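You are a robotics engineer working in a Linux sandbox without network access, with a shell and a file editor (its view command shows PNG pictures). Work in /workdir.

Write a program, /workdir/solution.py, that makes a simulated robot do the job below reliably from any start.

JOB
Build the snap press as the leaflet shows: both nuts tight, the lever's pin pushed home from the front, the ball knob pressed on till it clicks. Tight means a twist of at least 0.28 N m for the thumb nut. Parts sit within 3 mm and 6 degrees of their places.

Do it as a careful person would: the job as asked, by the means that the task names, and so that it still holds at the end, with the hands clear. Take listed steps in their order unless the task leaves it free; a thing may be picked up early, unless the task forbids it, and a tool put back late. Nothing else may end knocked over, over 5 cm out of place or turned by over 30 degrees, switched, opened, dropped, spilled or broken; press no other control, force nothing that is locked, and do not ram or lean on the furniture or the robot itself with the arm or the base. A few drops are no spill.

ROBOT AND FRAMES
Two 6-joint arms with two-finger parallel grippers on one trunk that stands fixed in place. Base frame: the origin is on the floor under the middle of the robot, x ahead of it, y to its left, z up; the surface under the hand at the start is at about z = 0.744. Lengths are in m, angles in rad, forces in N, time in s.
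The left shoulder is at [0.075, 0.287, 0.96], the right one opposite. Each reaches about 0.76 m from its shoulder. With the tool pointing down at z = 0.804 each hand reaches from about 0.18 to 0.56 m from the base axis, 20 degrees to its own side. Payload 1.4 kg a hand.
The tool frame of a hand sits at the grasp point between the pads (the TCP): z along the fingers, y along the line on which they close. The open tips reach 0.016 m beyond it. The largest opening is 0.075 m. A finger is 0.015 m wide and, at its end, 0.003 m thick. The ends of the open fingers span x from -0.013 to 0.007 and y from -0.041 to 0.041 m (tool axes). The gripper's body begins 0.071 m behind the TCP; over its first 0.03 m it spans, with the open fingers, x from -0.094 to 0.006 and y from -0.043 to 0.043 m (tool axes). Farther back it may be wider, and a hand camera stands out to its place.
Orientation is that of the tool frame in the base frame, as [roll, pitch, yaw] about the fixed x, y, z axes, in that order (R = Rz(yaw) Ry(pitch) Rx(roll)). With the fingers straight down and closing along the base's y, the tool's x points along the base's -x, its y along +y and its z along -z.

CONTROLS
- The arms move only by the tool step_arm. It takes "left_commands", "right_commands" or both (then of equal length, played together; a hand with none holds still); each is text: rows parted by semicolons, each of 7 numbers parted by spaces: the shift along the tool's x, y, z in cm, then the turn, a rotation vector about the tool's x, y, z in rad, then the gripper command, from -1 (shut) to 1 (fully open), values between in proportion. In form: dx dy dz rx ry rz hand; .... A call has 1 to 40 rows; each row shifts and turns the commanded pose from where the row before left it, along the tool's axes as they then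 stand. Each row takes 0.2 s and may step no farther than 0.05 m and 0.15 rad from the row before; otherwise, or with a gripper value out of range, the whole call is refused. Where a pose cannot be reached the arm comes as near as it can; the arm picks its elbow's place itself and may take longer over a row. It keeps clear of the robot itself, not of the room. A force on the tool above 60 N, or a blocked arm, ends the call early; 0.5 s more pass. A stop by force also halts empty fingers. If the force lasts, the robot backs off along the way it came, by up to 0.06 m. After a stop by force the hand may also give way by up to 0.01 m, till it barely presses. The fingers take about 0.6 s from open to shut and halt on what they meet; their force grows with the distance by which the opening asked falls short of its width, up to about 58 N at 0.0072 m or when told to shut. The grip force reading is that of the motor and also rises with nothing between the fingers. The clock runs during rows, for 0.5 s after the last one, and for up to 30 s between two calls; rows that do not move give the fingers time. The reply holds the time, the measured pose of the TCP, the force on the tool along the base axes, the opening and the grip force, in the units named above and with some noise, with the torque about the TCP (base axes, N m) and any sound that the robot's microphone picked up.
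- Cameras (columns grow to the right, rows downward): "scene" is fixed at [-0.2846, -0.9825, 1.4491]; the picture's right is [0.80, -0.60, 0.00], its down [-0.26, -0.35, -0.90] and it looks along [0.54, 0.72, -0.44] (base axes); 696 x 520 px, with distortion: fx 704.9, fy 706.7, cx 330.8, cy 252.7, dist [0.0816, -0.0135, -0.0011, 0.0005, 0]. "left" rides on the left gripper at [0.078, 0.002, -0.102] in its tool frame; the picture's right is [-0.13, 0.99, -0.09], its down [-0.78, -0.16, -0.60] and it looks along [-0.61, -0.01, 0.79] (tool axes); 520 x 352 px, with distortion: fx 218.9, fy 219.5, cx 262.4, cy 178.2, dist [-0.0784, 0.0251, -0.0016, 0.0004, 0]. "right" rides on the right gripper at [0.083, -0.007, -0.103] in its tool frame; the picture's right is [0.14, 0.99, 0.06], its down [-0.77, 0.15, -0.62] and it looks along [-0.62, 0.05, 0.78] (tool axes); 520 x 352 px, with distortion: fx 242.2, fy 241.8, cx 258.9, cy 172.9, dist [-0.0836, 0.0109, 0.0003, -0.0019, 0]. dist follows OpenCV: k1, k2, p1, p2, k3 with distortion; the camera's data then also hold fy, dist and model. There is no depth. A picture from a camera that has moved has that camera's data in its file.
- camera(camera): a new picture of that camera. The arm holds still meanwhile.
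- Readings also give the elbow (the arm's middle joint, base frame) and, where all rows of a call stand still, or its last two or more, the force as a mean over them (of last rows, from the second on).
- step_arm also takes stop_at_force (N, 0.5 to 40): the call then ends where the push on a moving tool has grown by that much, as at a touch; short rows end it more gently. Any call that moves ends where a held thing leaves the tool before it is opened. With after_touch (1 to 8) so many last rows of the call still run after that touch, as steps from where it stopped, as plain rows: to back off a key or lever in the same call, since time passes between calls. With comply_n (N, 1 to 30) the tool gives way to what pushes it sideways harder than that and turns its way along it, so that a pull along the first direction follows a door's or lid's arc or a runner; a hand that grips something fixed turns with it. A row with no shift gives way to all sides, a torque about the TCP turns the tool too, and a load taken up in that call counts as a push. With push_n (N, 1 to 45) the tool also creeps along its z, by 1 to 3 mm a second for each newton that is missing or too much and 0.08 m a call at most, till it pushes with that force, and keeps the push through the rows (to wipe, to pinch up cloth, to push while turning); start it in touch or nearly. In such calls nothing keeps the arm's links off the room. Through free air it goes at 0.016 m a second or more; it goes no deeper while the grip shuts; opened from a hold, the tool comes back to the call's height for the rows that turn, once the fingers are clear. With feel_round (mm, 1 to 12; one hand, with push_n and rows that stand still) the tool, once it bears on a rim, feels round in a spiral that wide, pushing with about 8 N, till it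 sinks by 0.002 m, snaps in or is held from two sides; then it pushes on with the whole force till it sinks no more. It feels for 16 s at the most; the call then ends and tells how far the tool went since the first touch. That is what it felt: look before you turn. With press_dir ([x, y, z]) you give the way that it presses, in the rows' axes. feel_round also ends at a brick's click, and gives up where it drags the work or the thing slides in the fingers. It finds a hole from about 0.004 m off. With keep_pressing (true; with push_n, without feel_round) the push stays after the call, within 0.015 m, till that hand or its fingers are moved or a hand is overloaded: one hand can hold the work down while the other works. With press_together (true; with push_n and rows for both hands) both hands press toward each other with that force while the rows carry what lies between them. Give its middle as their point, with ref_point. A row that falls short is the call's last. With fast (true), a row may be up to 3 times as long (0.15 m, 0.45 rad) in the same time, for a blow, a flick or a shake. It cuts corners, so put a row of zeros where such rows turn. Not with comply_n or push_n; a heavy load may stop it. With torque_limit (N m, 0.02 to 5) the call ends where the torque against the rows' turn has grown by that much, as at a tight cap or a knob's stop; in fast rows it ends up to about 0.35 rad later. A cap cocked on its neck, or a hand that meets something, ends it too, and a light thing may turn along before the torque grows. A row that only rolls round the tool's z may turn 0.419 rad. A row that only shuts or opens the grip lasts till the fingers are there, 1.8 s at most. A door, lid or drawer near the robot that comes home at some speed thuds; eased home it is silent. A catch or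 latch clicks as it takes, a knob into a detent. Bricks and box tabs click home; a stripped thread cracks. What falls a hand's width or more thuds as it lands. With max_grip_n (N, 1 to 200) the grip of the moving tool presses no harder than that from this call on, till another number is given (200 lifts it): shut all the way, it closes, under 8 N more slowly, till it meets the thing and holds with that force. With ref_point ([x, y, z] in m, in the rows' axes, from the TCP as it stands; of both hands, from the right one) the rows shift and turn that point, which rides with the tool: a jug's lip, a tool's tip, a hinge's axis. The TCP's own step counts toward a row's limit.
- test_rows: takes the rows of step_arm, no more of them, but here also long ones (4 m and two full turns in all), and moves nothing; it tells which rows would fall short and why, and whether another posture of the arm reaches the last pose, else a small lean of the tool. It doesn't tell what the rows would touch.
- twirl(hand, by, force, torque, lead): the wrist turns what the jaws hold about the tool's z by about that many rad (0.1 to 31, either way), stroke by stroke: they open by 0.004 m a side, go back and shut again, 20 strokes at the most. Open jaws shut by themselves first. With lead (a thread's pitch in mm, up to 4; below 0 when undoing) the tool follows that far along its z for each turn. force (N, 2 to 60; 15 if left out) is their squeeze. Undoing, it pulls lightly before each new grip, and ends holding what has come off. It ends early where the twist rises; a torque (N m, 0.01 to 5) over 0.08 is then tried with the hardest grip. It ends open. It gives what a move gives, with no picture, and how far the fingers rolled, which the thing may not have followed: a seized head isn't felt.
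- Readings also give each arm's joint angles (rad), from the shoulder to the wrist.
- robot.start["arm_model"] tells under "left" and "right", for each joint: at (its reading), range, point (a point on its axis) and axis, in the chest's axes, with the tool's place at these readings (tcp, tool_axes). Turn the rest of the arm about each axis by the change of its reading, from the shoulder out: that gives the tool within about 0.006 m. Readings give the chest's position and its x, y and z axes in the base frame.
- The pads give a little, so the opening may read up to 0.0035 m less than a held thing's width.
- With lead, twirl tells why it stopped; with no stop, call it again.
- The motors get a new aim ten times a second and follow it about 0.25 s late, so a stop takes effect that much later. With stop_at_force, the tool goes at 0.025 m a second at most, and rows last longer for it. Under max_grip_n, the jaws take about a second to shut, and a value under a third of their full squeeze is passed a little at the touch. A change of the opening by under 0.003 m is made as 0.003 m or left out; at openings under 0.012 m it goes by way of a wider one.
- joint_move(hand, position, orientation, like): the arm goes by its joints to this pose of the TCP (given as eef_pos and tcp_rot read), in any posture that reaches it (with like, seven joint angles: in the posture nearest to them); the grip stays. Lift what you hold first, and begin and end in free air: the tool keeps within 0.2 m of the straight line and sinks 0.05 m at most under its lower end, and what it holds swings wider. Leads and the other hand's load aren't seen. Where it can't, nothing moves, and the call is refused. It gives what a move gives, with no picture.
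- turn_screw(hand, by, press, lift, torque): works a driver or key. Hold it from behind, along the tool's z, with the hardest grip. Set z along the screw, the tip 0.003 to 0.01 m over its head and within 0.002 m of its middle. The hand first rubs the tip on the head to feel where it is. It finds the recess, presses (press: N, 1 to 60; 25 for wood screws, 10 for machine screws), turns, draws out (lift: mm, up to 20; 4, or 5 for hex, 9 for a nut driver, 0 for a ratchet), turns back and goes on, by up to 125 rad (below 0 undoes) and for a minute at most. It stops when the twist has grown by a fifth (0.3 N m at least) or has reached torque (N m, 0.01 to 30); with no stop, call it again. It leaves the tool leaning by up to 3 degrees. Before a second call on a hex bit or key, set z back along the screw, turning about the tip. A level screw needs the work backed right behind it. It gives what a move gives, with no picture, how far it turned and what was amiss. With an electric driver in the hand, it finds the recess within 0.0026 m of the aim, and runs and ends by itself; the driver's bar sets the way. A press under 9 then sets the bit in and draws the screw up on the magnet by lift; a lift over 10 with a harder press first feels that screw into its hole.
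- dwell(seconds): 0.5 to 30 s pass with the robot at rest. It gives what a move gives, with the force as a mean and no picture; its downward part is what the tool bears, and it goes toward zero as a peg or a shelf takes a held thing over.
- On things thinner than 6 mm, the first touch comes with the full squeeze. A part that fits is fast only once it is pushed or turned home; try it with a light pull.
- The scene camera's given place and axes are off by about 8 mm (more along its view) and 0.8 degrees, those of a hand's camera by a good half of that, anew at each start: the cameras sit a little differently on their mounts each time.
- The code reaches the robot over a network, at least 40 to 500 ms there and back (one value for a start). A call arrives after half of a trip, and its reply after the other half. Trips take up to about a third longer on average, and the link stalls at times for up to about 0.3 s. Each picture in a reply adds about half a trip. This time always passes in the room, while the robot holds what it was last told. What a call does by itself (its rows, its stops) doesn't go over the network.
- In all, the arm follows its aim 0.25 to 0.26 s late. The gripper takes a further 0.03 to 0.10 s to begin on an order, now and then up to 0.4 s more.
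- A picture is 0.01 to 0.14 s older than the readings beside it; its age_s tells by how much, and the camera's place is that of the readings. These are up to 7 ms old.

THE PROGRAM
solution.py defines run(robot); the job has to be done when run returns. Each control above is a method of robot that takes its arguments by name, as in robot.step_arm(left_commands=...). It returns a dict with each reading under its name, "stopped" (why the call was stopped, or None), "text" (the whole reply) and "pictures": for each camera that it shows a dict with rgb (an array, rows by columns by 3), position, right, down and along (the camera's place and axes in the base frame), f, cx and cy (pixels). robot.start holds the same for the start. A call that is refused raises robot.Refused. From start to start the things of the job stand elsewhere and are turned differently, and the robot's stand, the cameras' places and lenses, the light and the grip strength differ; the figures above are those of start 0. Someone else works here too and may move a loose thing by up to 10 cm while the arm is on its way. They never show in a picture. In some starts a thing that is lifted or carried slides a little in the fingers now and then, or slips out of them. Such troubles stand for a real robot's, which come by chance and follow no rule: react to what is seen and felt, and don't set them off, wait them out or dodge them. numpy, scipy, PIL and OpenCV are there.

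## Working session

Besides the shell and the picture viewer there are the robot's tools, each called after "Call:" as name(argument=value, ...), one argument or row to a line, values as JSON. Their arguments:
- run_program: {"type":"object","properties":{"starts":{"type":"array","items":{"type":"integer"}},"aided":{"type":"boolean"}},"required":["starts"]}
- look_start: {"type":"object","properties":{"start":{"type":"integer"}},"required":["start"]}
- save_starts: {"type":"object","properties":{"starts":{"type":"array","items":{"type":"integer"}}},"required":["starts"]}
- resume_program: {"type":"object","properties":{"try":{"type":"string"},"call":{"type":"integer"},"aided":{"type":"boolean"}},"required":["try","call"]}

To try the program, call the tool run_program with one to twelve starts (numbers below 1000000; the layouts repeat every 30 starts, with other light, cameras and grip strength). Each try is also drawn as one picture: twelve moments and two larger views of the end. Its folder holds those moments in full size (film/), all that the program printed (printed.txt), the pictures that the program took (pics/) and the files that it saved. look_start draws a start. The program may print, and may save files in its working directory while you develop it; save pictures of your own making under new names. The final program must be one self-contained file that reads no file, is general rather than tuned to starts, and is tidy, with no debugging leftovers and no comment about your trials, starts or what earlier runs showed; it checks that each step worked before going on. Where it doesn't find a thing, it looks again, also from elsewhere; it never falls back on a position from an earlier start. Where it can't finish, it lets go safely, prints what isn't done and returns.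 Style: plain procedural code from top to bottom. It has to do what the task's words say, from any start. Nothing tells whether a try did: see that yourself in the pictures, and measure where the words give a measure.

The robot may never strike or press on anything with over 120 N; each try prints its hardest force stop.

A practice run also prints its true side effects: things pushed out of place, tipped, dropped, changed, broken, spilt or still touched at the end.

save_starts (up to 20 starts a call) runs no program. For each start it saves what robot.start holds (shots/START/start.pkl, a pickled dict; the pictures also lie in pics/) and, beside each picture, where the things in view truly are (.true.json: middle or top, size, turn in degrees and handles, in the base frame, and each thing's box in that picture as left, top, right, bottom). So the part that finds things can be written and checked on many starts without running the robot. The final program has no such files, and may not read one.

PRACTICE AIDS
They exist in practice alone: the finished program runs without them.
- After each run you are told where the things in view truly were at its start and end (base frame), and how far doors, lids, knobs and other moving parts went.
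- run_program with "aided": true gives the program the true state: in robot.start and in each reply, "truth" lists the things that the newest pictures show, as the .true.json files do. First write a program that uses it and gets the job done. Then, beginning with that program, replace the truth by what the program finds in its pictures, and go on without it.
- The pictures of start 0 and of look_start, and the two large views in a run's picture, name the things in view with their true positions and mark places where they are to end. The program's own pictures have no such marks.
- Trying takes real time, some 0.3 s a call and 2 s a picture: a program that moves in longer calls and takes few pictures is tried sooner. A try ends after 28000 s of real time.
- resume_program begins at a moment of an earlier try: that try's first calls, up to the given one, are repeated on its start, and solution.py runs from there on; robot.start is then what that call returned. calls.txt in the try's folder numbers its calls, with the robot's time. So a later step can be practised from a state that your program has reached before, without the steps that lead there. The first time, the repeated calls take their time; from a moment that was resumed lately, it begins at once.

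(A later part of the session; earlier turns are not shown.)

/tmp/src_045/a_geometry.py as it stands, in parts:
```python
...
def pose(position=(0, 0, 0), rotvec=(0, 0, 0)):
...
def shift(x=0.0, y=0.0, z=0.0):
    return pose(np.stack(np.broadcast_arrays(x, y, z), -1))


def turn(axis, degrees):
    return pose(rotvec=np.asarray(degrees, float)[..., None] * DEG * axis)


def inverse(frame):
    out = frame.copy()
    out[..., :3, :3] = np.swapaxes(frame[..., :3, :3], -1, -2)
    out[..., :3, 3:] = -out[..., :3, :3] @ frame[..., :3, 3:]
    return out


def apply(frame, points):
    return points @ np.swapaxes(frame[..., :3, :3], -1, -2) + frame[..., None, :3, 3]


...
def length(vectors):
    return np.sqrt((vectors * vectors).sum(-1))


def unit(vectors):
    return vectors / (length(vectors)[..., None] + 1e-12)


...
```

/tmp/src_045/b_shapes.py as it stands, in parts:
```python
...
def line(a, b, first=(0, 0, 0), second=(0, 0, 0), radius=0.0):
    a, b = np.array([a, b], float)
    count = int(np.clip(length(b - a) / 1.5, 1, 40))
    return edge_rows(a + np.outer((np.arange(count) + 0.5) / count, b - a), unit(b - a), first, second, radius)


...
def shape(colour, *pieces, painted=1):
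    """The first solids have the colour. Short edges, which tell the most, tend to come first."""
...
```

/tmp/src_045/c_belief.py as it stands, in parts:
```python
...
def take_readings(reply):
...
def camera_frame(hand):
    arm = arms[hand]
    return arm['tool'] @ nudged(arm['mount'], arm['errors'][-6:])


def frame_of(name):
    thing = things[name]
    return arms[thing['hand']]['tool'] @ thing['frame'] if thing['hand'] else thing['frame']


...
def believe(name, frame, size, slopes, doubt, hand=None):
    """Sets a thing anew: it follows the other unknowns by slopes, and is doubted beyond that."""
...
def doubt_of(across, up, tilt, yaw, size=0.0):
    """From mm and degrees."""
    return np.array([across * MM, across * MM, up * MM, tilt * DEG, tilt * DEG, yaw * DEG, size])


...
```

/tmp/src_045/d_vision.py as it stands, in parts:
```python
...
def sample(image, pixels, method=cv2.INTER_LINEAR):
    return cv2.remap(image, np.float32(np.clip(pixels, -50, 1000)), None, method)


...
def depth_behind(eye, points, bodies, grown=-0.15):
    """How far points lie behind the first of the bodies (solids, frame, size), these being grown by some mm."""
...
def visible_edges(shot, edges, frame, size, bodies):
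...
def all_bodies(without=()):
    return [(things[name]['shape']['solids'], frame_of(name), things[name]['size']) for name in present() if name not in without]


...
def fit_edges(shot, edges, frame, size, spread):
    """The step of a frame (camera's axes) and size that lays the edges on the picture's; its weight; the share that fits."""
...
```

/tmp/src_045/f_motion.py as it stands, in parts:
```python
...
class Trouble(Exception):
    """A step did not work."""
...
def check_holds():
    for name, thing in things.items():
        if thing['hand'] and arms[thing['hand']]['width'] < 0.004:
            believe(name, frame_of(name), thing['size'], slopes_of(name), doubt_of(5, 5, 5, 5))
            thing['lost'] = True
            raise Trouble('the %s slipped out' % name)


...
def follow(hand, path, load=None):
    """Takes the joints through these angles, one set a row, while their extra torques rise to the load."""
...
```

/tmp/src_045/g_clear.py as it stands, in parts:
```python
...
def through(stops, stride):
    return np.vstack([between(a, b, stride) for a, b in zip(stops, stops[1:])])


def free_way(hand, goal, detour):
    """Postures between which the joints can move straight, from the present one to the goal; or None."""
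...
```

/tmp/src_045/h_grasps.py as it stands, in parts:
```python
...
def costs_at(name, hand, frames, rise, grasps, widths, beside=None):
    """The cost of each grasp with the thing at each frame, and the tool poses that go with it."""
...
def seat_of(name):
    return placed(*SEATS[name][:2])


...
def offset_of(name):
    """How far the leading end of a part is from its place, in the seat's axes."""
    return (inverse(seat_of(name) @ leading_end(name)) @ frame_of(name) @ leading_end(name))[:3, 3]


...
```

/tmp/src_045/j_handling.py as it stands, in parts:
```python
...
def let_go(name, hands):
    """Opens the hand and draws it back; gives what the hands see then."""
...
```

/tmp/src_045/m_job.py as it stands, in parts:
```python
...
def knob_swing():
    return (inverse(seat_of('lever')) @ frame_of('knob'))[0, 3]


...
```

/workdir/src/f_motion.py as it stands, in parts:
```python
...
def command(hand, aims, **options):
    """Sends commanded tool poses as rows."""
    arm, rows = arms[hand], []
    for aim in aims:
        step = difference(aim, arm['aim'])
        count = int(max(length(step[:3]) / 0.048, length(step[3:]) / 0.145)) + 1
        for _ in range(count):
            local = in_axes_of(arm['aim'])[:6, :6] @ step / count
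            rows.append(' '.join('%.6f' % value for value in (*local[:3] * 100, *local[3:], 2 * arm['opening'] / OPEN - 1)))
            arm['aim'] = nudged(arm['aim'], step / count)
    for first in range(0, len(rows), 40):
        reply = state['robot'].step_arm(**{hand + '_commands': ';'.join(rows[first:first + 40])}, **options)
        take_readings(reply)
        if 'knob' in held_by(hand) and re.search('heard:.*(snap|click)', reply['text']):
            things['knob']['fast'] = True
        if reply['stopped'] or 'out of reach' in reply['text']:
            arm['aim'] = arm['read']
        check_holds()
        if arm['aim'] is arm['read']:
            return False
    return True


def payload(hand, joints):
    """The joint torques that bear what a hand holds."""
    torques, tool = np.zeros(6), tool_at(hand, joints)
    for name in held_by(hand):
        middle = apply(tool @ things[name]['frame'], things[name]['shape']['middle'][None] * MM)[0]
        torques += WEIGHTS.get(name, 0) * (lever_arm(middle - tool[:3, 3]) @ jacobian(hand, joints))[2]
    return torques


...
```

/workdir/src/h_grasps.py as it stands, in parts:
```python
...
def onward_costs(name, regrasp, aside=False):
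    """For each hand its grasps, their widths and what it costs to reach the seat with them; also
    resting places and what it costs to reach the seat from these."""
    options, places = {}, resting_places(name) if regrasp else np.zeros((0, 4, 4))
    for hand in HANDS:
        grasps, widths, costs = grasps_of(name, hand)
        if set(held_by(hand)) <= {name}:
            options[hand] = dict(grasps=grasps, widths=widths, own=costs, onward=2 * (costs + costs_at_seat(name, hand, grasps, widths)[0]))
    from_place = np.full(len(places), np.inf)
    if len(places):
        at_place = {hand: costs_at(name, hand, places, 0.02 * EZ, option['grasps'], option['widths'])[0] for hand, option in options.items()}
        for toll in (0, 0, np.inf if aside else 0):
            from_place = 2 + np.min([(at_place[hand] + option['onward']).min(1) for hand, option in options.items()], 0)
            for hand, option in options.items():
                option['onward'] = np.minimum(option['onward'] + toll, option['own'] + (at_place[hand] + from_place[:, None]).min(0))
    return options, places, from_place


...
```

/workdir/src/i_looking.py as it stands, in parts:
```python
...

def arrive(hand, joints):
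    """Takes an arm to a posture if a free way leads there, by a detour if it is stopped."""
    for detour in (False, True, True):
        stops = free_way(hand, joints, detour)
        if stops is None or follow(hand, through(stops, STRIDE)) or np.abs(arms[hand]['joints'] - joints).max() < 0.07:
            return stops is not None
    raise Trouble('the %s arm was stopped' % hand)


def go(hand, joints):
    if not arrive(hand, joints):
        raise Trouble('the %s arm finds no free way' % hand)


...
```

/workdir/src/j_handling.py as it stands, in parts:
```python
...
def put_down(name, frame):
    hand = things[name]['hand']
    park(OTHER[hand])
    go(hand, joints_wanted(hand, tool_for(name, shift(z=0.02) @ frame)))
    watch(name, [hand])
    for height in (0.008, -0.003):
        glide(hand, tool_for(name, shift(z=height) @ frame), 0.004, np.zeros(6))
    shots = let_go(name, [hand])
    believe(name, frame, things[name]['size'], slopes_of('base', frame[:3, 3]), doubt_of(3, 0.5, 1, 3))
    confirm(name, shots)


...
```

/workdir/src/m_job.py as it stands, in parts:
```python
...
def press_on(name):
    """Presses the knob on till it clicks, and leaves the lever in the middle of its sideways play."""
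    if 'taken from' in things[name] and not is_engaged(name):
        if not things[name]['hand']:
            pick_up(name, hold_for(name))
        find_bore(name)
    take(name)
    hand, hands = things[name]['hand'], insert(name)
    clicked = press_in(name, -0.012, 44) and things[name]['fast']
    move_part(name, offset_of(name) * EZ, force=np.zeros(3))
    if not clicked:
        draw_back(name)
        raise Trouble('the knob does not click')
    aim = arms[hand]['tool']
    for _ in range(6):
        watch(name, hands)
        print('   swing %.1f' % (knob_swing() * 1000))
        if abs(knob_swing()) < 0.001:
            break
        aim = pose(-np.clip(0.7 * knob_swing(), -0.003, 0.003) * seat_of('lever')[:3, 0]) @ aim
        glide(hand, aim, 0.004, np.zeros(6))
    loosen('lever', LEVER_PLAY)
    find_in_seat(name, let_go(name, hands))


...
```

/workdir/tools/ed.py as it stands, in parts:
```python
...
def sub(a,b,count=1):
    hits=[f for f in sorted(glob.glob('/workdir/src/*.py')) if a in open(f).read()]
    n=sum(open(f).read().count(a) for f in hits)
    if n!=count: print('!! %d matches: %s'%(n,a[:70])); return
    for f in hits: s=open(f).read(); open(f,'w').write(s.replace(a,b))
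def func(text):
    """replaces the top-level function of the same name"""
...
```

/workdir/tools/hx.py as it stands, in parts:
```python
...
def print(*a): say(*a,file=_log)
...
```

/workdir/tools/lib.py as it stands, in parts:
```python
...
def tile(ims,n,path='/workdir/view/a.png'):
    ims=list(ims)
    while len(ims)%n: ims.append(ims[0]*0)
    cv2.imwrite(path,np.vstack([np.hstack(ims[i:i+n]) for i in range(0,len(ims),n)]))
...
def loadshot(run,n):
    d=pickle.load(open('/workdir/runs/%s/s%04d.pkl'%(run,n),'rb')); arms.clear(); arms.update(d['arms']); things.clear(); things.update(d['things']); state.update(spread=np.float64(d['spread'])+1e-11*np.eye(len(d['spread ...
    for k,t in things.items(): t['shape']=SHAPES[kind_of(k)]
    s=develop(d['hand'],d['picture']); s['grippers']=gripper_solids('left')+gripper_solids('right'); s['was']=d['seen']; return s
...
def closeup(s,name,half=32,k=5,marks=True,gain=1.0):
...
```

```bash
cd /workdir; sed -n 95,219p src/d_vision.py; sed -n 65,80p tools/lib.py; grep -n "'pin'" src/b_shapes.py
```

```text
    normals = unit(tangents[..., :2] - flat * tangents[..., 2:])[..., ::-1] * np.float32([1, -1])
    return points, flat * f + np.float32(CANVAS / 2), normals, facing & (points[..., 2] > 0.03)


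def doubled(normals):
    return np.stack([normals[..., 0] ** 2 - normals[..., 1] ** 2, 2 * normals[..., 0] * normals[..., 1]], -1)


def visible_edges(shot, edges, frame, size, bodies):
    camera = shot['camera']
    points, pixels, normals, shown = outline(edges, inverse(camera) @ frame, size, shot['f'])
    shown &= sample(shot['valid'], pixels[None], cv2.INTER_NEAREST)[0] > 0
    if shown.any():
        sight = camera[:3, 3], apply(camera, points[shown])
        shown[shown] = np.maximum(depth_behind(*sight, bodies), depth_behind(*sight, shot['grippers'], 1.2)) < 1.2 * MM
    cells = np.c_[pixels // 3, doubled(normals) > 0.5][shown] @ [4000, 4, 2, 1]
    return edges[shown][np.sort(np.unique(cells, return_index=True)[1])][:260]


def all_bodies(without=()):
    return [(things[name]['shape']['solids'], frame_of(name), things[name]['size']) for name in present() if name not in without]


def nearest_edges(shot, pixels, normals, reach):
    """How far along its normal each pixel is from an edge in the picture, and how clear that edge is."""
    steps = np.arange(-reach - 1, reach + 1.01, 0.5)
    across = pixels[:, None] + steps[:, None] * normals[:, None]
    along = (normals[:, ::-1] * [1, -1])[:, None]
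    profile = sum(sample(shot['image'], across + k * along, cv2.INTER_CUBIC) for k in (-1, 0, 1)) / 3
    slope = length(profile[:, 2:] - profile[:, :-2])
    before, here, after, steps = slope[:, :-2], slope[:, 1:-1], slope[:, 2:], steps[2:-2]
    clarity = ((here > before) & (here >= after) & (here > 2.5)) * here / (here + 5)
    best = np.arange(len(pixels)), (clarity * np.exp(-(steps / reach) ** 2)).argmax(1)
    return (steps + 0.25 * np.clip((before - after) / np.minimum(before - 2 * here + after, -1e-6), -1, 1))[best], clarity[best]


def fit_edges(shot, edges, frame, size, spread):
    """The step of a frame (camera's axes) and size that lays the edges on the picture's; its weight; the share that fits."""
    def project(step):
        moved = nudged(frame, step)
        points, pixels, normals, _ = outline(edges, moved, size * (1 + step[6]), shot['f'])
        offsets = (points - moved[:3, 3])[:, None]
        motion = np.hstack([np.eye(3) + 0 * offsets, np.cross(np.eye(3), offsets), offsets]) / points[:, None, 2:]
        return pixels, normals, shot['f'] * motion[..., :2] - (pixels - CANVAS / 2)[:, None] * motion[..., 2:]

    root = np.linalg.cholesky(spread + 1e-11 * np.eye(7))
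    best = np.zeros(7)
    pixels, normals, flow = project(best)
    scatter = np.sqrt(np.einsum('nik,ij,njk->', flow, spread, flow) / len(flow) / 2)
    if scatter > 1.2:
        tries = 1.2 * RANDOM.normal(size=(int(min(200 * scatter, 2000)), 7))
        for blur in np.geomspace(min(scatter / 2 + 0.5, 5), 1, 5):
            lines = sample(cv2.GaussianBlur(shot['lines'], (0, 0), blur), pixels[:120] + np.tensordot(tries @ root.T, flow[:120], (1, 1)))
            merit = (lines * doubled(normals[:120])).sum(2).mean(1) - 0.001 * (tries * tries).sum(1)
            tries = np.tile(tries[np.argsort(-merit)[:10]], (30, 1))
            tries[10:] += RANDOM.normal(size=(290, 7)) * 0.6 * blur / scatter
        best = tries[0]
    for reach in (3, 2, 1.5):
        pixels, normals, flow = project(root @ best)
        offsets, clarity = nearest_edges(shot, pixels, normals, reach)
        slopes = (flow * normals[:, None]).sum(2)
        rows = slopes @ root
        wanted = offsets + rows @ best
        for tolerance in (reach, reach / 2, 0.6):
            agree = clarity / (1 + ((wanted - rows @ best) / tolerance) ** 2) ** 2
            weights = agree / (0.3 ** 2 * (1 + len(agree) / 30))
            best = np.linalg.solve((rows.T * weights) @ rows + np.eye(7), (rows.T * weights) @ wanted)
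    share = np.mean(clarity * (np.abs(wanted - rows @ best) < 0.7))
    return root @ best, (slopes.T * weights) @ slopes, (slopes.T * weights) @ wanted, share


def fuse_fit(slopes, weight, pull, flaws=np.zeros(7)):
    """Flaws are what the fit may be off by however sharp the edges are."""
    damping = np.linalg.inv(np.eye(7) + weight * flaws ** 2)
    values, vectors = np.linalg.eigh(damping @ weight)
    values = np.sqrt(np.maximum(values, 1e-3))
    fuse((vectors * values).T @ slopes, damping @ pull @ vectors / values, 1.0)


def fit_fingers(shot):
    """Corrects the camera's mount by the outline of the empty fingers."""
    hand = shot['hand']
    tool, camera = arms[hand]['tool'], camera_frame(hand)
    rims = [(FINGER_RIM + EY * arms[hand]['width'] / MM / 2) * [1, side, 1] for side in (-1, 1)]
    edges = np.vstack([line(a, b) for rim in rims for a, b in [*zip(rim, rim[1:]), rim[:2], rim[:2]]])
    slopes = in_axes_of(camera) @ (tool_slopes(hand, tool[:3, 3]) - camera_slopes(hand, tool[:3, 3]))
    _, weight, pull, share = fit_edges(shot, edges, inverse(camera) @ tool, 1, slopes @ state['spread'] @ slopes.T)
    if share > 0.6:
        fuse_fit(slopes, weight, pull)
    return share


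def is_anchor(shot, name):
    """Whether a picture that shows the thing out of place tells of the arm rather than of the thing."""
    return name in ANCHORS and things[name]['built'] and shot['seen'].get('base', 0) <= 0.4


def fit_thing(shot, name):
    """Fits a thing to a picture. Gives the share of its edges that fit, or None if too few are in view."""
    thing, frame, hand = things[name], frame_of(name), shot['hand']
    camera = shot['camera'] = camera_frame(hand)
    edges = visible_edges(shot, thing['shape']['edges'], frame, thing['size'], all_bodies())
    if len(edges) < max(16, 0.07 * len(thing['shape']['edges'])):
        return None
    slopes = in_axes_of(camera) @ (slopes_of(name) - camera_slopes(hand, frame[:3, 3]))
    pixels = outline(edges, inverse(camera) @ frame, thing['size'], shot['f'])[1]
    distance, flaw = length(frame[:3, 3] - camera[:3, 3]), 0.001 + 0.25 / length(pixels.std(0))
    flaws = np.r_[distance * np.array([0.0006, 0.0006, flaw]), flaw, flaw, flaw, 2 * flaw]
    spread = slopes @ state['spread'] @ slopes.T + np.diag(flaws ** 2)
    slots = arms[hand]['slots'][PLAY][1:] if is_anchor(shot, name) else thing['slots'][:6]
    jolt = slopes[:, slots] * (doubt_of(1.5, 1.5, 1, 1) if thing['hand'] or is_anchor(shot, name) else doubt_of(1.5, 0.2, 0.2, 1))[:6]
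    view = coils_filled(shot, inverse(camera) @ frame) if kind_of(name) == 'spring' else shot
    near, wide = [fit_edges(view, edges, inverse(camera) @ frame, thing['size'], spread + more) for more in (0, jolt @ jolt.T)]
    jolted = wide[3] > max(near[3], 0.4) + 0.07
    step, weight, pull, share = wide if jolted else near
    if jolted:
        state['spread'][slots, slots] += np.linalg.solve(slopes[:6, slots], step[:6]) ** 2 + doubt_of(0.3, 0.3, 0.2, 0.2)[:6] ** 2
    if share > (0.3 if thing['hand'] == hand else 0.4):
        fuse_fit(slopes, weight, pull, flaws)
        shot['camera'] = camera_frame(hand)
    shot['seen'][name] = share
    shot.setdefault('jolted', {})[name] = jolted
    return share


def closeup(s,name,half=32,k=5,marks=True,gain=1.0):
    s['camera']=camera_frame(s['hand']); t=things[name]
    c=apply(inverse(s['camera'])@frame_of(name),t['shape']['middle'][None]*MM)[0]; c=(c[:2]/c[2]*s['f']+CANVAS/2)
    c=s.setdefault('focus',np.clip(c.round().astype(int),half,CANVAS-half))
    im=cv2.resize(np.uint8(np.clip(255*(np.maximum(s['rgb'][c[1]-half:c[1]+half,c[0]-half:c[0]+half,::-1],0)/255*gain)**.7,0,255)),None,fx=k,fy=k,interpolation=cv2.INTER_CUBIC)
    e=visible_edges(s,t['shape']['edges'],frame_of(name),t['size'],all_bodies())
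    if marks and len(e):
        for a in outline(e,inverse(s['camera'])@frame_of(name),t['size'],s['f'])[1]: cv2.circle(im,tuple(np.round(((a-c+half+.5)*k-.5)*8).astype(int).tolist()),7,(0,255,255),-1,cv2.LINE_AA,3)
    return np.ascontiguousarray(im[::-1,::-1])
112:    'pin': shape('yellow', rod(8.75, (0, 13.4)), rod(3.8, (-27, 0))),
```

```bash
cd /workdir/tools; cat > pinshots.py <<'E'
from lib import *
import glob,re
def pairs(run):
    L=open('/workdir/runs/%s/log.txt'%run).read().split('\n'); out=[]; on=False; prev=None
    for l in L:
        w=l.split()
        if l.startswith('carry pin'): on=True
        if l.startswith(('entered pin','Trying','aside')): on=False
        if on and w[:1]==['look']:
            n=int(w[1])
            if prev==n-1 and w[2]=='l': out.append(n-1)
            prev=n
    return out
RUNS=sorted(f.split('/')[-1] for f in glob.glob('/workdir/runs/045_start*'))
E
python - <<'E'
from pinshots import *
ims=[]
for run in RUNS:
    p=pairs(run); print(run,p)
    for n in (p[0],p[0]+1):
        s=loadshot(run,n); im=closeup(s,'pin',28,4,marks=False); cv2.putText(im,run[9:]+' %d'%n,(3,12),0,.4,(0,255,0)); ims.append(im)
tile(ims,8)
E
```

```text
045_start100 [1076, 1081]
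045_start103 [1904, 1909, 1937, 1989, 1994]
045_start105 [770, 777]
045_start109 [874, 879]
045_start76 [830, 835, 881, 886, 897]
045_start77 [878, 884, 908]
045_start78 [832, 837, 848]
045_start80 [896, 901]
045_start81 [768, 773]
045_start82 [889, 894]
045_start83 [996, 1001, 1024, 1044, 1059, 1079, 1099, 1123, 1128]
045_start98 [963, 975, 980, 992, 1014, 1019, 1030, 1174, 1179]
```

View /workdir/view/a.png

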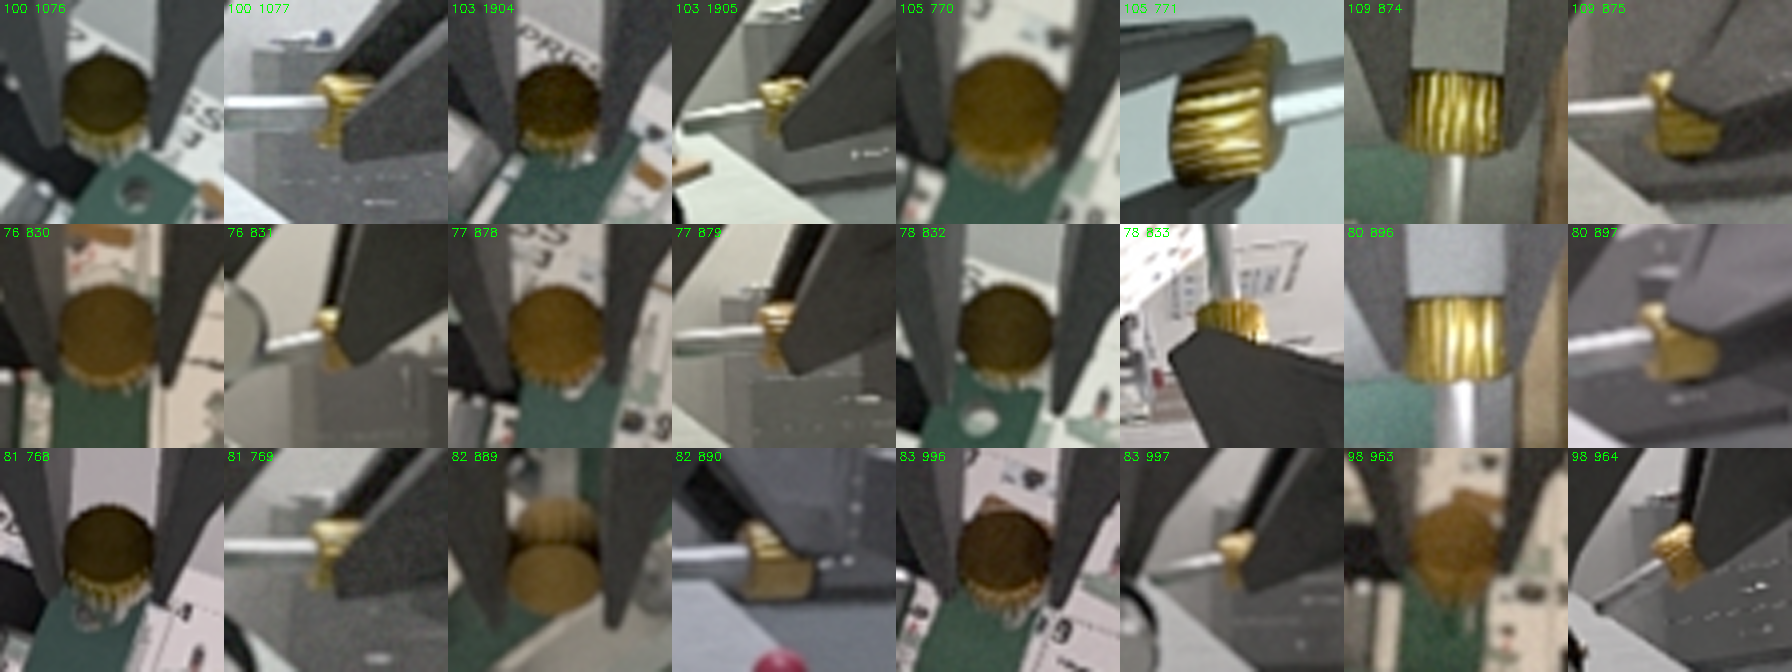

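```bash
cd /workdir/tools; cat > pintrk.py <<'E'
import re,glob,sys,numpy as np
def nums(s): return np.array([float(x) for x in s.split()])
for f in sorted(sum((glob.glob('/workdir/runs/%s*/log.txt'%a) for a in sys.argv[1:]),[])):
    on=False; out=[]; n=0; way=None
    for l in open(f):
        w=l.split()
        if w[:1]==['look']: n=w[1]
        if l.startswith('carry pin'): on=True; continue
        if on and l.startswith(('entered','Trying','aside','DONE','carry')): on=l.startswith('aside pin 1000'); out.append(l[:1].upper()*(l[0] in 'eT'))
        m=re.findall(r'\[(.*?)\]',l)
        if on and l.startswith('       [') and len(m)==5:
            r=[nums(x) for x in m]
            if r[1][2]==-2.5:
                if not r[1][:2].any(): way=-r[0][:2]/np.hypot(*r[0][:2]); side=np.array([-way[1],way[0]]); out.append('\n %s w%.0f:'%(n,np.degrees(np.arctan2(way[1],way[0])))); k=0
                out.append('%.0f'%(r[2][:2]@way)); last='(s%.1f z%.1f)'%(r[2][:2]@side,r[2][2]-r[0][2]-1); z0=r[0][2]+1
            elif r[1][2]<-6 and way is not None:
                if last: out.append(last); last=None
                k+=1
                if k<9 and r[2][2]-z0>-8: out.append('%.0fN%.0f'%(-r[1][2],r[2][2]-z0))
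    if any('w' in o for o in out): print(f.split('/')[-2][-7:].replace('start','').replace('tart',''),re.sub(' +',' ',' '.join(out)).replace('-0 ','0 ').strip())
E
python pintrk.py 045 044
```

```text
74 752 w-60: -1 -1 -1 2 2 2 2 3 4 (s0.4 z-2.4) 7N-5 7N-7 E
100 1082 w30: -2 -1 1 0 0 0 0 0 0 (s-3.6 z-1.3) 7N-4 7N-4 10N-6 E
103 1910 w-150: -1 -2 -2 -1 -1 -1 0 1 3 (s-5.2 z4.1) 7N4 7N5 10N5 13N5 16N4 19N3 19N2 19N2 
 1938 w30: -1 1 4 (s-0.4 z-3.1) 7N-2 7N-2 10N-2 13N-2 16N-3 19N-6 E T 
 1995 w-0: 1 (s-2.8 z-8.1) E
105 778 w-0: -4 0 0 2 2 2 2 2 2 (s1.4 z-2.0) 7N-4 7N-6 E
109 880 w-30: 0 0 0 0 1 1 1 2 3 (s-0.9 z-2.1) 7N-2 7N-5 E
76 T 
 853 w-0: -1 0 1 4 (s0.8 z-2.7) 7N-3 7N-2 10N-2 13N-2 16N-2 19N-2 22N-7 E T 
 887 w120: -10 
 898 w-60: 2 (s0.8 z-10.3) E
77 885 w-0: -3 -2 -2 1 2 2 4 (s2.4 z0.6) 7N0 7N0 10N0 13N1 16N0 19N0 22N0 
 909 w180: -3 -3 0 -1 -1 0 0 -1 -1 (s-0.4 z-1.2) 7N-5 E
78 838 w30: 14 
 849 w-150: -9 -5 -1 0 0 1 -1 0 0 (s-1.1 z-1.6) E
80 902 w-30: 0 0 0 1 1 1 2 3 4 (s-0.4 z-2.7) 7N-4 E
81 774 w-0: -1 0 0 0 0 (s-2.1 z-4.4) E
82 T 
 895 w-30: -2 -1 0 2 2 3 2 2 3 (s-0.7 z-2.5) 7N-6 E
83 1002 w-0: -2 -3 -3 -3 -1 4 (s0.4 z-1.4) 7N-2 7N-1 10N-1 13N-1 16N-2 19N-1 22N-1 
 1025 w180: -2 1 3 3 6 (s-0.9 z-0.3) 7N-1 7N-1 10N-1 13N-1 16N-1 19N-1 22N-2 
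 1045 w30: -5 -3 -1 2 8 
 1060 w-150: 2 3 6 (s1.4 z-1.5) 7N-2 7N-2 10N-2 13N-2 16N-2 19N-2 22N-2 
 1080 w-0: -8 -5 -5 -3 -2 2 5 (s2.9 z-3.1) 7N-4 7N-3 10N-3 13N-3 16N-4 19N-3 22N-3 T T 
 1129 w60: -1 0 0 1 1 1 1 1 1 (s-1.9 z-2.4) 7N-4 7N-5 E
98 T T T 
 1020 w-0: -3 1 0 2 2 9 
 1031 w30: -3 -2 0 4 (s0.3 z-1.6) 7N-5 7N-8 E 
 1180 w-30: -4 -3 -3 1 0 1 1 2 3 (s0.1 z0.4) 7N-2 7N-4 7N-5 10N-8 E
```

```bash
cd /workdir/tools; python pintrk.py 040 041 043 | grep 'E' | sed 's/.*(s/(s/' | cut -c1-70 | tr '\n' '|'; echo; cat >> pinshots.py <<'E'
def swung(name,angles,x=0,z=0):
    c=apply(things[name]['frame'],np.array([[0,0,9.5*MM]]))[0]*[1,0,1]
    return arms[things[name]['hand']]['tool']@pose(c)@turn(EY,angles)@pose(-c)@things[name]['frame']
def ev(s,name,F,doubt=doubt_of(.7,.7,1,1)):
    form,size=things[name]['shape'],things[name]['size']
    e=visible_edges(s,form['edges'],F,size,all_bodies([name])+[(form['solids'],F,size)])
    if len(e)<12: return 0,0
    return fit_edges(s,e,inverse(s['camera'])@F,size,np.diag(doubt**2))[3],len(e)
def straight(s,F):
    size=things['pin']['size']; P=apply(F,np.outer(np.arange(-25,-2,1.),EZ)*size*MM); C=s['camera']; q=apply(inverse(C),P); px=q[:,:2]/q[:,2:]*s['f']+CANVAS/2
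    head=(shape('yellow',rod(8.75,(0,13.4)))['solids'],F,size) if 0 else (things['pin']['shape']['solids'][:1],F,size)
    vis=(depth_behind(C[:3,3],P,all_bodies(['pin'])+s['grippers']+[head],1)<=0)
    d=px[-1]-px[0]; L=length(d)*vis.mean()
    if L<5: return 0
    nrm=unit(d)[::-1]*[1,-1]; r=3.8*MM/q[0,2]*s['f']+1
    g=np.diff(sample(s['image'],px[vis][:,None]+np.arange(-r,r+.5,.5)[:,None]*nrm,cv2.INTER_CUBIC)[...,0],axis=1)
    return (g.mean(0)**2).sum()/((g**2).mean(0).sum()+10)*min(L/15,1)
E
python - <<'E'
from pinshots import *
A=np.arange(-60,61,3.); ims=[]
for run,n in [('045_start%d'%a,b) for a,b in [(100,1076),(103,1904),(103,1909),(103,1937),(105,770),(109,874),(76,830),(76,835),(76,852),(77,878),(78,832),(80,896),(81,768),(82,889),(83,996),(83,1079),(98,963),(98,1019)]]:
    cur=[]
    for k in (0,1):
        S=[loadshot(run,n),loadshot(run,n+1)]; s=S[k]; s['grippers']=S[1]['grippers']; s['camera']=camera_frame(s['hand']); Fs=swung('pin',A)
        e=np.array([ev(s,'pin',F) for F in Fs]); cur.append((e[:,0]-.35)*np.sqrt(e[:,1])/5+.2)
    cur.append(np.array([straight(s,F) for F in Fs]))
    im=np.full((150,300,3),255,np.uint8); cv2.line(im,(150,0),(150,150),(0,0,0)); cv2.line(im,(0,120),(300,120),(200,200,200))
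    for x in (125,175,100,200): cv2.line(im,(x,0),(x,150),(220,220,220))
    for c,col in zip(cur,[(0,0,255),(255,0,0),(0,160,0)]): cv2.polylines(im,[np.c_[150+A*2.5,150-c*150].astype(np.int32)],False,col,1,cv2.LINE_AA)
    cv2.rectangle(im,(0,0),(299,149),(0,0,0)); cv2.putText(im,run[9:]+' %d'%n,(3,12),0,.4,(0,0,0)); ims.append(im)
tile(ims,6)
E
```

```text
(no output)
```

View /workdir/view/a.png

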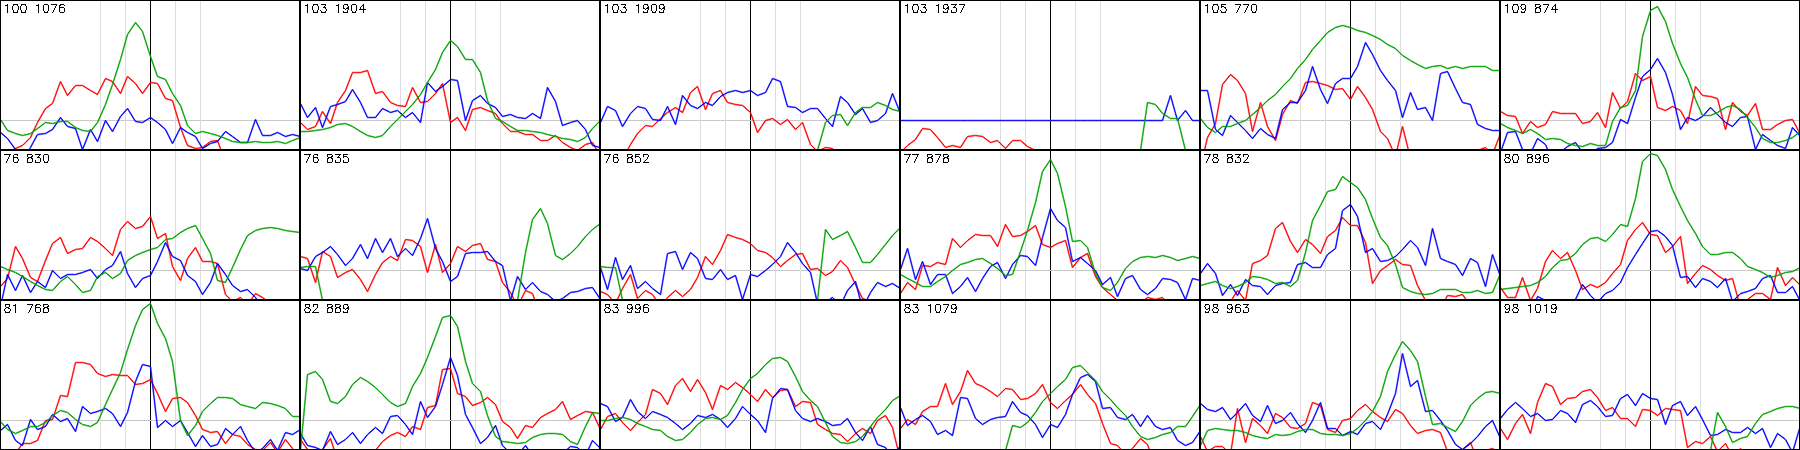

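```bash
cd /workdir/tools; python - <<'E'
from pinshots import *
A=np.arange(-40,41,1.)
def ang(F): return np.degrees(np.arctan2(F[0,2],-F[2,2]))
for run in sorted(f.split('/')[-1] for f in glob.glob('/workdir/runs/04[135]_start*')):
    L=open('/workdir/runs/%s/log.txt'%run).read().split('\n'); k=[i for i,l in enumerate(L) if l.startswith('grip pin')]
    if not k: continue
    k=k[0]; pre=[int(l.split()[1]) for l in L[:k] if l.split()[:1]==['look']][-1]; post=[int(l.split()[1]) for l in L[k:] if l.split()[:1]==['look']]
    try:
        loadshot(run,pre); a0=ang(inverse(arms['right']['tool'])@frame_of('pin')); up=ang(inverse(arms['right']['tool']))
        loadshot(run,post[0]); a1=ang(things['pin']['frame'])
        out='%s upright %.0f seen %.0f lifted %.0f'%(run[-10:],up,a0,a1)
        for n in post:
            s=loadshot(run,n)
            if not things['pin']['hand']: break
            if s['hand']=='left' and length(offset_of('pin')[:2])<.02 and offset_of('pin')[2]<.06:
                s['camera']=camera_frame('left'); Fs=swung('pin',A); c=np.array([straight(s,F) for F in Fs])
                out+=' hover %.0f  side %.0f (%.2f)'%(ang(things['pin']['frame']),ang(inverse(arms['right']['tool'])@Fs[c.argmax()]),c.max()); break
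        print(out)
    except FileNotFoundError: pass
E
```

```text
41_start30 upright 8 seen 7 lifted 7 hover 7  side 47 (0.00)
41_start37 upright 21 seen 21 lifted 22 hover 22  side -14 (0.92)
41_start40 upright 15 seen 14 lifted 15 hover 15  side 49 (0.97)
41_start48 upright 23 seen 23 lifted 22 hover 25  side 21 (0.87)
41_start49 upright -52 seen -52 lifted -53 hover -52  side -49 (0.74)
41_start52 upright 8 seen 8 lifted 7 hover 7  side -4 (0.49)
41_start54 upright 21 seen 22 lifted 22 hover 25  side -15 (0.86)
41_start56 upright 8 seen 8 lifted -179
41_start57 upright 17 seen 15 lifted 15 hover 12  side 18 (0.82)
41_start58 upright 22 seen 23 lifted 22 hover 31  side 22 (0.77)
41_start64 upright 19 seen 21 lifted 23 hover 22  side 18 (0.71)
41_start66 upright 24 seen 22 lifted 22
43_start63 upright 20 seen 21 lifted 22 hover 23  side 41 (0.93)
43_start65 upright 14 seen 14 lifted 15 hover 12  side 18 (0.86)
43_start67 upright 21 seen 22 lifted 23 hover 25  side 21 (0.87)
43_start68 upright 22 seen 22 lifted 22 hover 24  side 23 (0.91)
43_start69 upright 23 seen 22 lifted 23 hover 25  side 22 (0.66)
43_start70 upright 7 seen 8 lifted 8 hover 36  side 13 (0.66)
43_start71 upright 17 seen 19 lifted 23 hover 25  side 61 (0.91)
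43_start72 upright 38 seen 38 lifted 38 hover 37  side 40 (0.36)
43_start74 upright 8 seen 7 lifted 7 hover 7  side 8 (0.88)
43_start75 upright 28 seen 30 lifted 30 hover 32  side 28 (0.77)
43_start79 upright 6 seen 8 lifted 8
5_start100 upright 17 seen 15 lifted 15 hover 10  side 16 (0.85)
5_start103 upright 14 seen 14 lifted 15 hover 16  side 16 (0.73)
5_start105 upright 19 seen 22 lifted 22 hover 25  side 28 (0.83)
5_start109 upright -53 seen -53 lifted -53 hover -52  side -54 (0.97)
45_start76 upright 22 seen 22 lifted 22 hover 32  side 16 (0.51)
45_start77 upright 24 seen 23 lifted 23 hover 25  side 25 (0.93)
45_start78 upright 25 seen 24 lifted 24 hover 25  side 28 (0.83)
45_start80 upright -52 seen -52 lifted -52 hover -52  side -53 (0.98)
45_start81 upright 14 seen 15 lifted 15 hover 14  side 15 (0.98)
45_start82 upright 9 seen 8 lifted 8
45_start83 upright 15 seen 14 lifted 15 hover 25  side 14 (0.62)
45_start98 upright 5 seen 7 lifted 7 hover 28  side 7 (0.72)
```

```bash
cd /workdir/tools
python - <<'E'
from ed import *
# command reset
sub('''            arm['aim'] = arm['read']
        check_holds()
''','''            arm.update(aim=arm['read'], adrift=True)
        check_holds()
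''')
sub('''def payload(hand, joints):''','''def reset_aim(hand):
    """After a stop the commanded pose is only roughly known; this sets it to where the tool is."""
    arm, where = arms[hand], [list(state['readings'][hand + key]) for key in ('_eef_pos', '_tcp_rot', '_joint angles')]
    try:
        reply = state['robot'].joint_move(hand=hand, position=where[0], orientation=where[1], like=where[2])
    except state['robot'].Refused:
        return
    arm.update(aim=arm['read'], adrift=bool(reply['stopped']))
    take_readings(reply)
    check_holds()


def payload(hand, joints):''')
func('''
def arrive(hand, joints):
    """Takes an arm to a posture if a free way leads there, by a detour if it is stopped."""
    for detour in (False, True, True):
        stops = free_way(hand, joints, detour)
        if stops is None:
            return False
        if follow(hand, through(stops, STRIDE)) or np.abs(arms[hand]['joints'] - joints).max() < 0.07:
            if arms[hand]['adrift']:
                reset_aim(hand)
            return True
    raise Trouble('the %s arm was stopped' % hand)
''')
# set-down loop
sub("costs_at(name, hand, places, 0.02 * EZ, option['grasps'], option['widths'])[0] for hand, option in options.items()}",
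    "costs_at(name, hand, sunk, 0.02 * EZ, option['grasps'], option['widths'])[0] for hand, option in options.items()}")
sub('''    if len(places):
        at_place =''','''    if len(places):
        sunk = shift(z=-0.002 * (name == 'lever')) @ places
        at_place =''')
sub('''            from_place = 2 + np.min([(at_place[hand] + option['onward']).min(1) for hand, option in options.items()], 0)
''','''            from_place = np.min([(at_place[hand] + option['onward']).min(1) for hand, option in options.items()], 0)
            from_place += np.clip(things[name]['set down'] + 1, 2, 8)
''')
sub('''    shots = let_go(name, [hand])
    believe(name, frame,''','''    shots = let_go(name, [hand])
    things[name]['set down'] += 1
    believe(name, frame,''')
# knob centring
sub('''        aim = pose(-np.clip(0.7 * knob_swing(), -0.003, 0.003) * seat_of('lever')[:3, 0]) @ aim
''','''        aim = seat_of('lever') @ turn(EZ, np.clip(0.25 * knob_swing() / MM, -1, 1)) @ inverse(seat_of('lever')) @ aim
''')
E
grep -n "tried\|bias=" ../src/*.py | cut -c1-200; grep -n "def free_way" -A32 ../src/g_clear.py; grep -n "def depth_behind" -A12 ../src/*.py | cut -c1-190;  grep -n "^def sample" -A5 ../src/*.py | cut -c1-190
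```

```text
../src/c_belief.py:20:                          opening=OPEN, bias=np.zeros(6), load=np.zeros(6))
../src/c_belief.py:145:    thing = things.setdefault(name, dict(slots=slots, shape=SHAPES[kind_of(name)], built=name == 'base', fast=False, tried=[]))
../src/h_grasps.py:113:    for tried in things[name]['tried']:
../src/h_grasps.py:114:        costs += 1.5 * ((np.abs(tools - tried) * (1, 1, 1, 10)).max((-2, -1)) < 0.3)
../src/k_fitting.py:98:    things[name]['tried'].append(over_seat(name, np.zeros(3)))
../src/m_job.py:10:    if np.max(np.abs(offset_of(name) + 0.002 * EZ) - (0.004, 0.004, 0.006)) > 0 and len(things[name]['tried']) % 3:
96:def free_way(hand, goal, detour):
97-    """Postures between which the joints can move straight, from the present one to the goal; or None."""
98-    arm = arms[hand]
99-    ends = np.array([arm['joints'], goal])
100-    tools, opening = tool_at(hand, ends), max(arm['width'], arm['opening'])
101-    needed = np.minimum(gaps_of(hand, ends, opening)[0].min(1), 0.012) - 0.001
102-    best, lowest = None, np.inf
103-    for attempt in range(detour, 400):
104-        if attempt >= 30 and lowest < 1000:
105-            break
106-        daring = min(attempt / 60, 1)
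107-        lifts = np.c_[RANDOM.normal(size=(2, 2)) * 0.06 * daring, RANDOM.uniform(0, 0.16, 2) * (attempt > 0)]
108-        stops = within_reach(joints_for(hand, pose(lifts) @ tools) + RANDOM.normal(size=(2, 6)) * (0, 0, 0, 0.3, 0.3, 0.3) * daring)
109-        stops = np.vstack([ends[0], stops, ends[1]]) if attempt else ends
110-        path = through(stops, STRIDE / 4)
111-        gaps = gaps_of(hand, path, opening)[0].min(1)
112-        from_ends = (np.abs(path[:, None] - ends) / STRIDE).max(2)
113-        lack = (np.minimum((needed + 0.004 * from_ends).min(1), 0.011) - gaps).max()
114-        cost = len(path) + 12 * ((1 - gaps / FAR) ** 2).sum() + (lack > 0) * 1000 * (1 + lack / MM)
115-        if cost < lowest and lack < 0.005:
116-            best, lowest = stops, cost
117-    return best
118-
119-
../src/d_vision.py:59:def depth_behind(eye, points, bodies, grown=-0.15):
../src/d_vision.py-60-    """How far points lie behind the first of the bodies (solids, frame, size), these being grown by some mm."""
../src/d_vision.py-61-    free = np.ones(len(points))
../src/d_vision.py-62-    for solids, frame, size in bodies:
../src/d_vision.py-63-        local = apply(inverse(frame), np.vstack([eye, points])) / (size * MM)
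../src/d_vision.py-64-        start, rays = local[0], local[1:] - local[0]
../src/d_vision.py-65-        for planes, centre, projector, radius in solids:
../src/d_vision.py-66-            origin, course = (start - centre) @ projector, rays @ projector
../src/d_vision.py-67-            a, b = (course * course).sum(1), course @ origin
../src/d_vision.py-68-            root = np.sqrt(np.maximum(b * b - a * (origin @ origin - (radius + grown) ** 2), 0))
../src/d_vision.py-69-            if root.any():
../src/d_vision.py-70-                rates = planes[:, :3] @ rays.T + 1e-9
../src/d_vision.py-71-                crossing = (grown - planes[:, :3] @ start - planes[:, 3])[:, None] / rates
../src/d_vision.py:50:def sample(image, pixels, method=cv2.INTER_LINEAR):
../src/d_vision.py-51-    return cv2.remap(image, np.float32(np.clip(pixels, -50, 1000)), None, method)
../src/d_vision.py-52-
../src/d_vision.py-53-
../src/d_vision.py-54-def gripper_solids(hand):
../src/d_vision.py-55-    tool, half = arms[hand]['tool'], shift(y=arms[hand]['width'] / 2)
```

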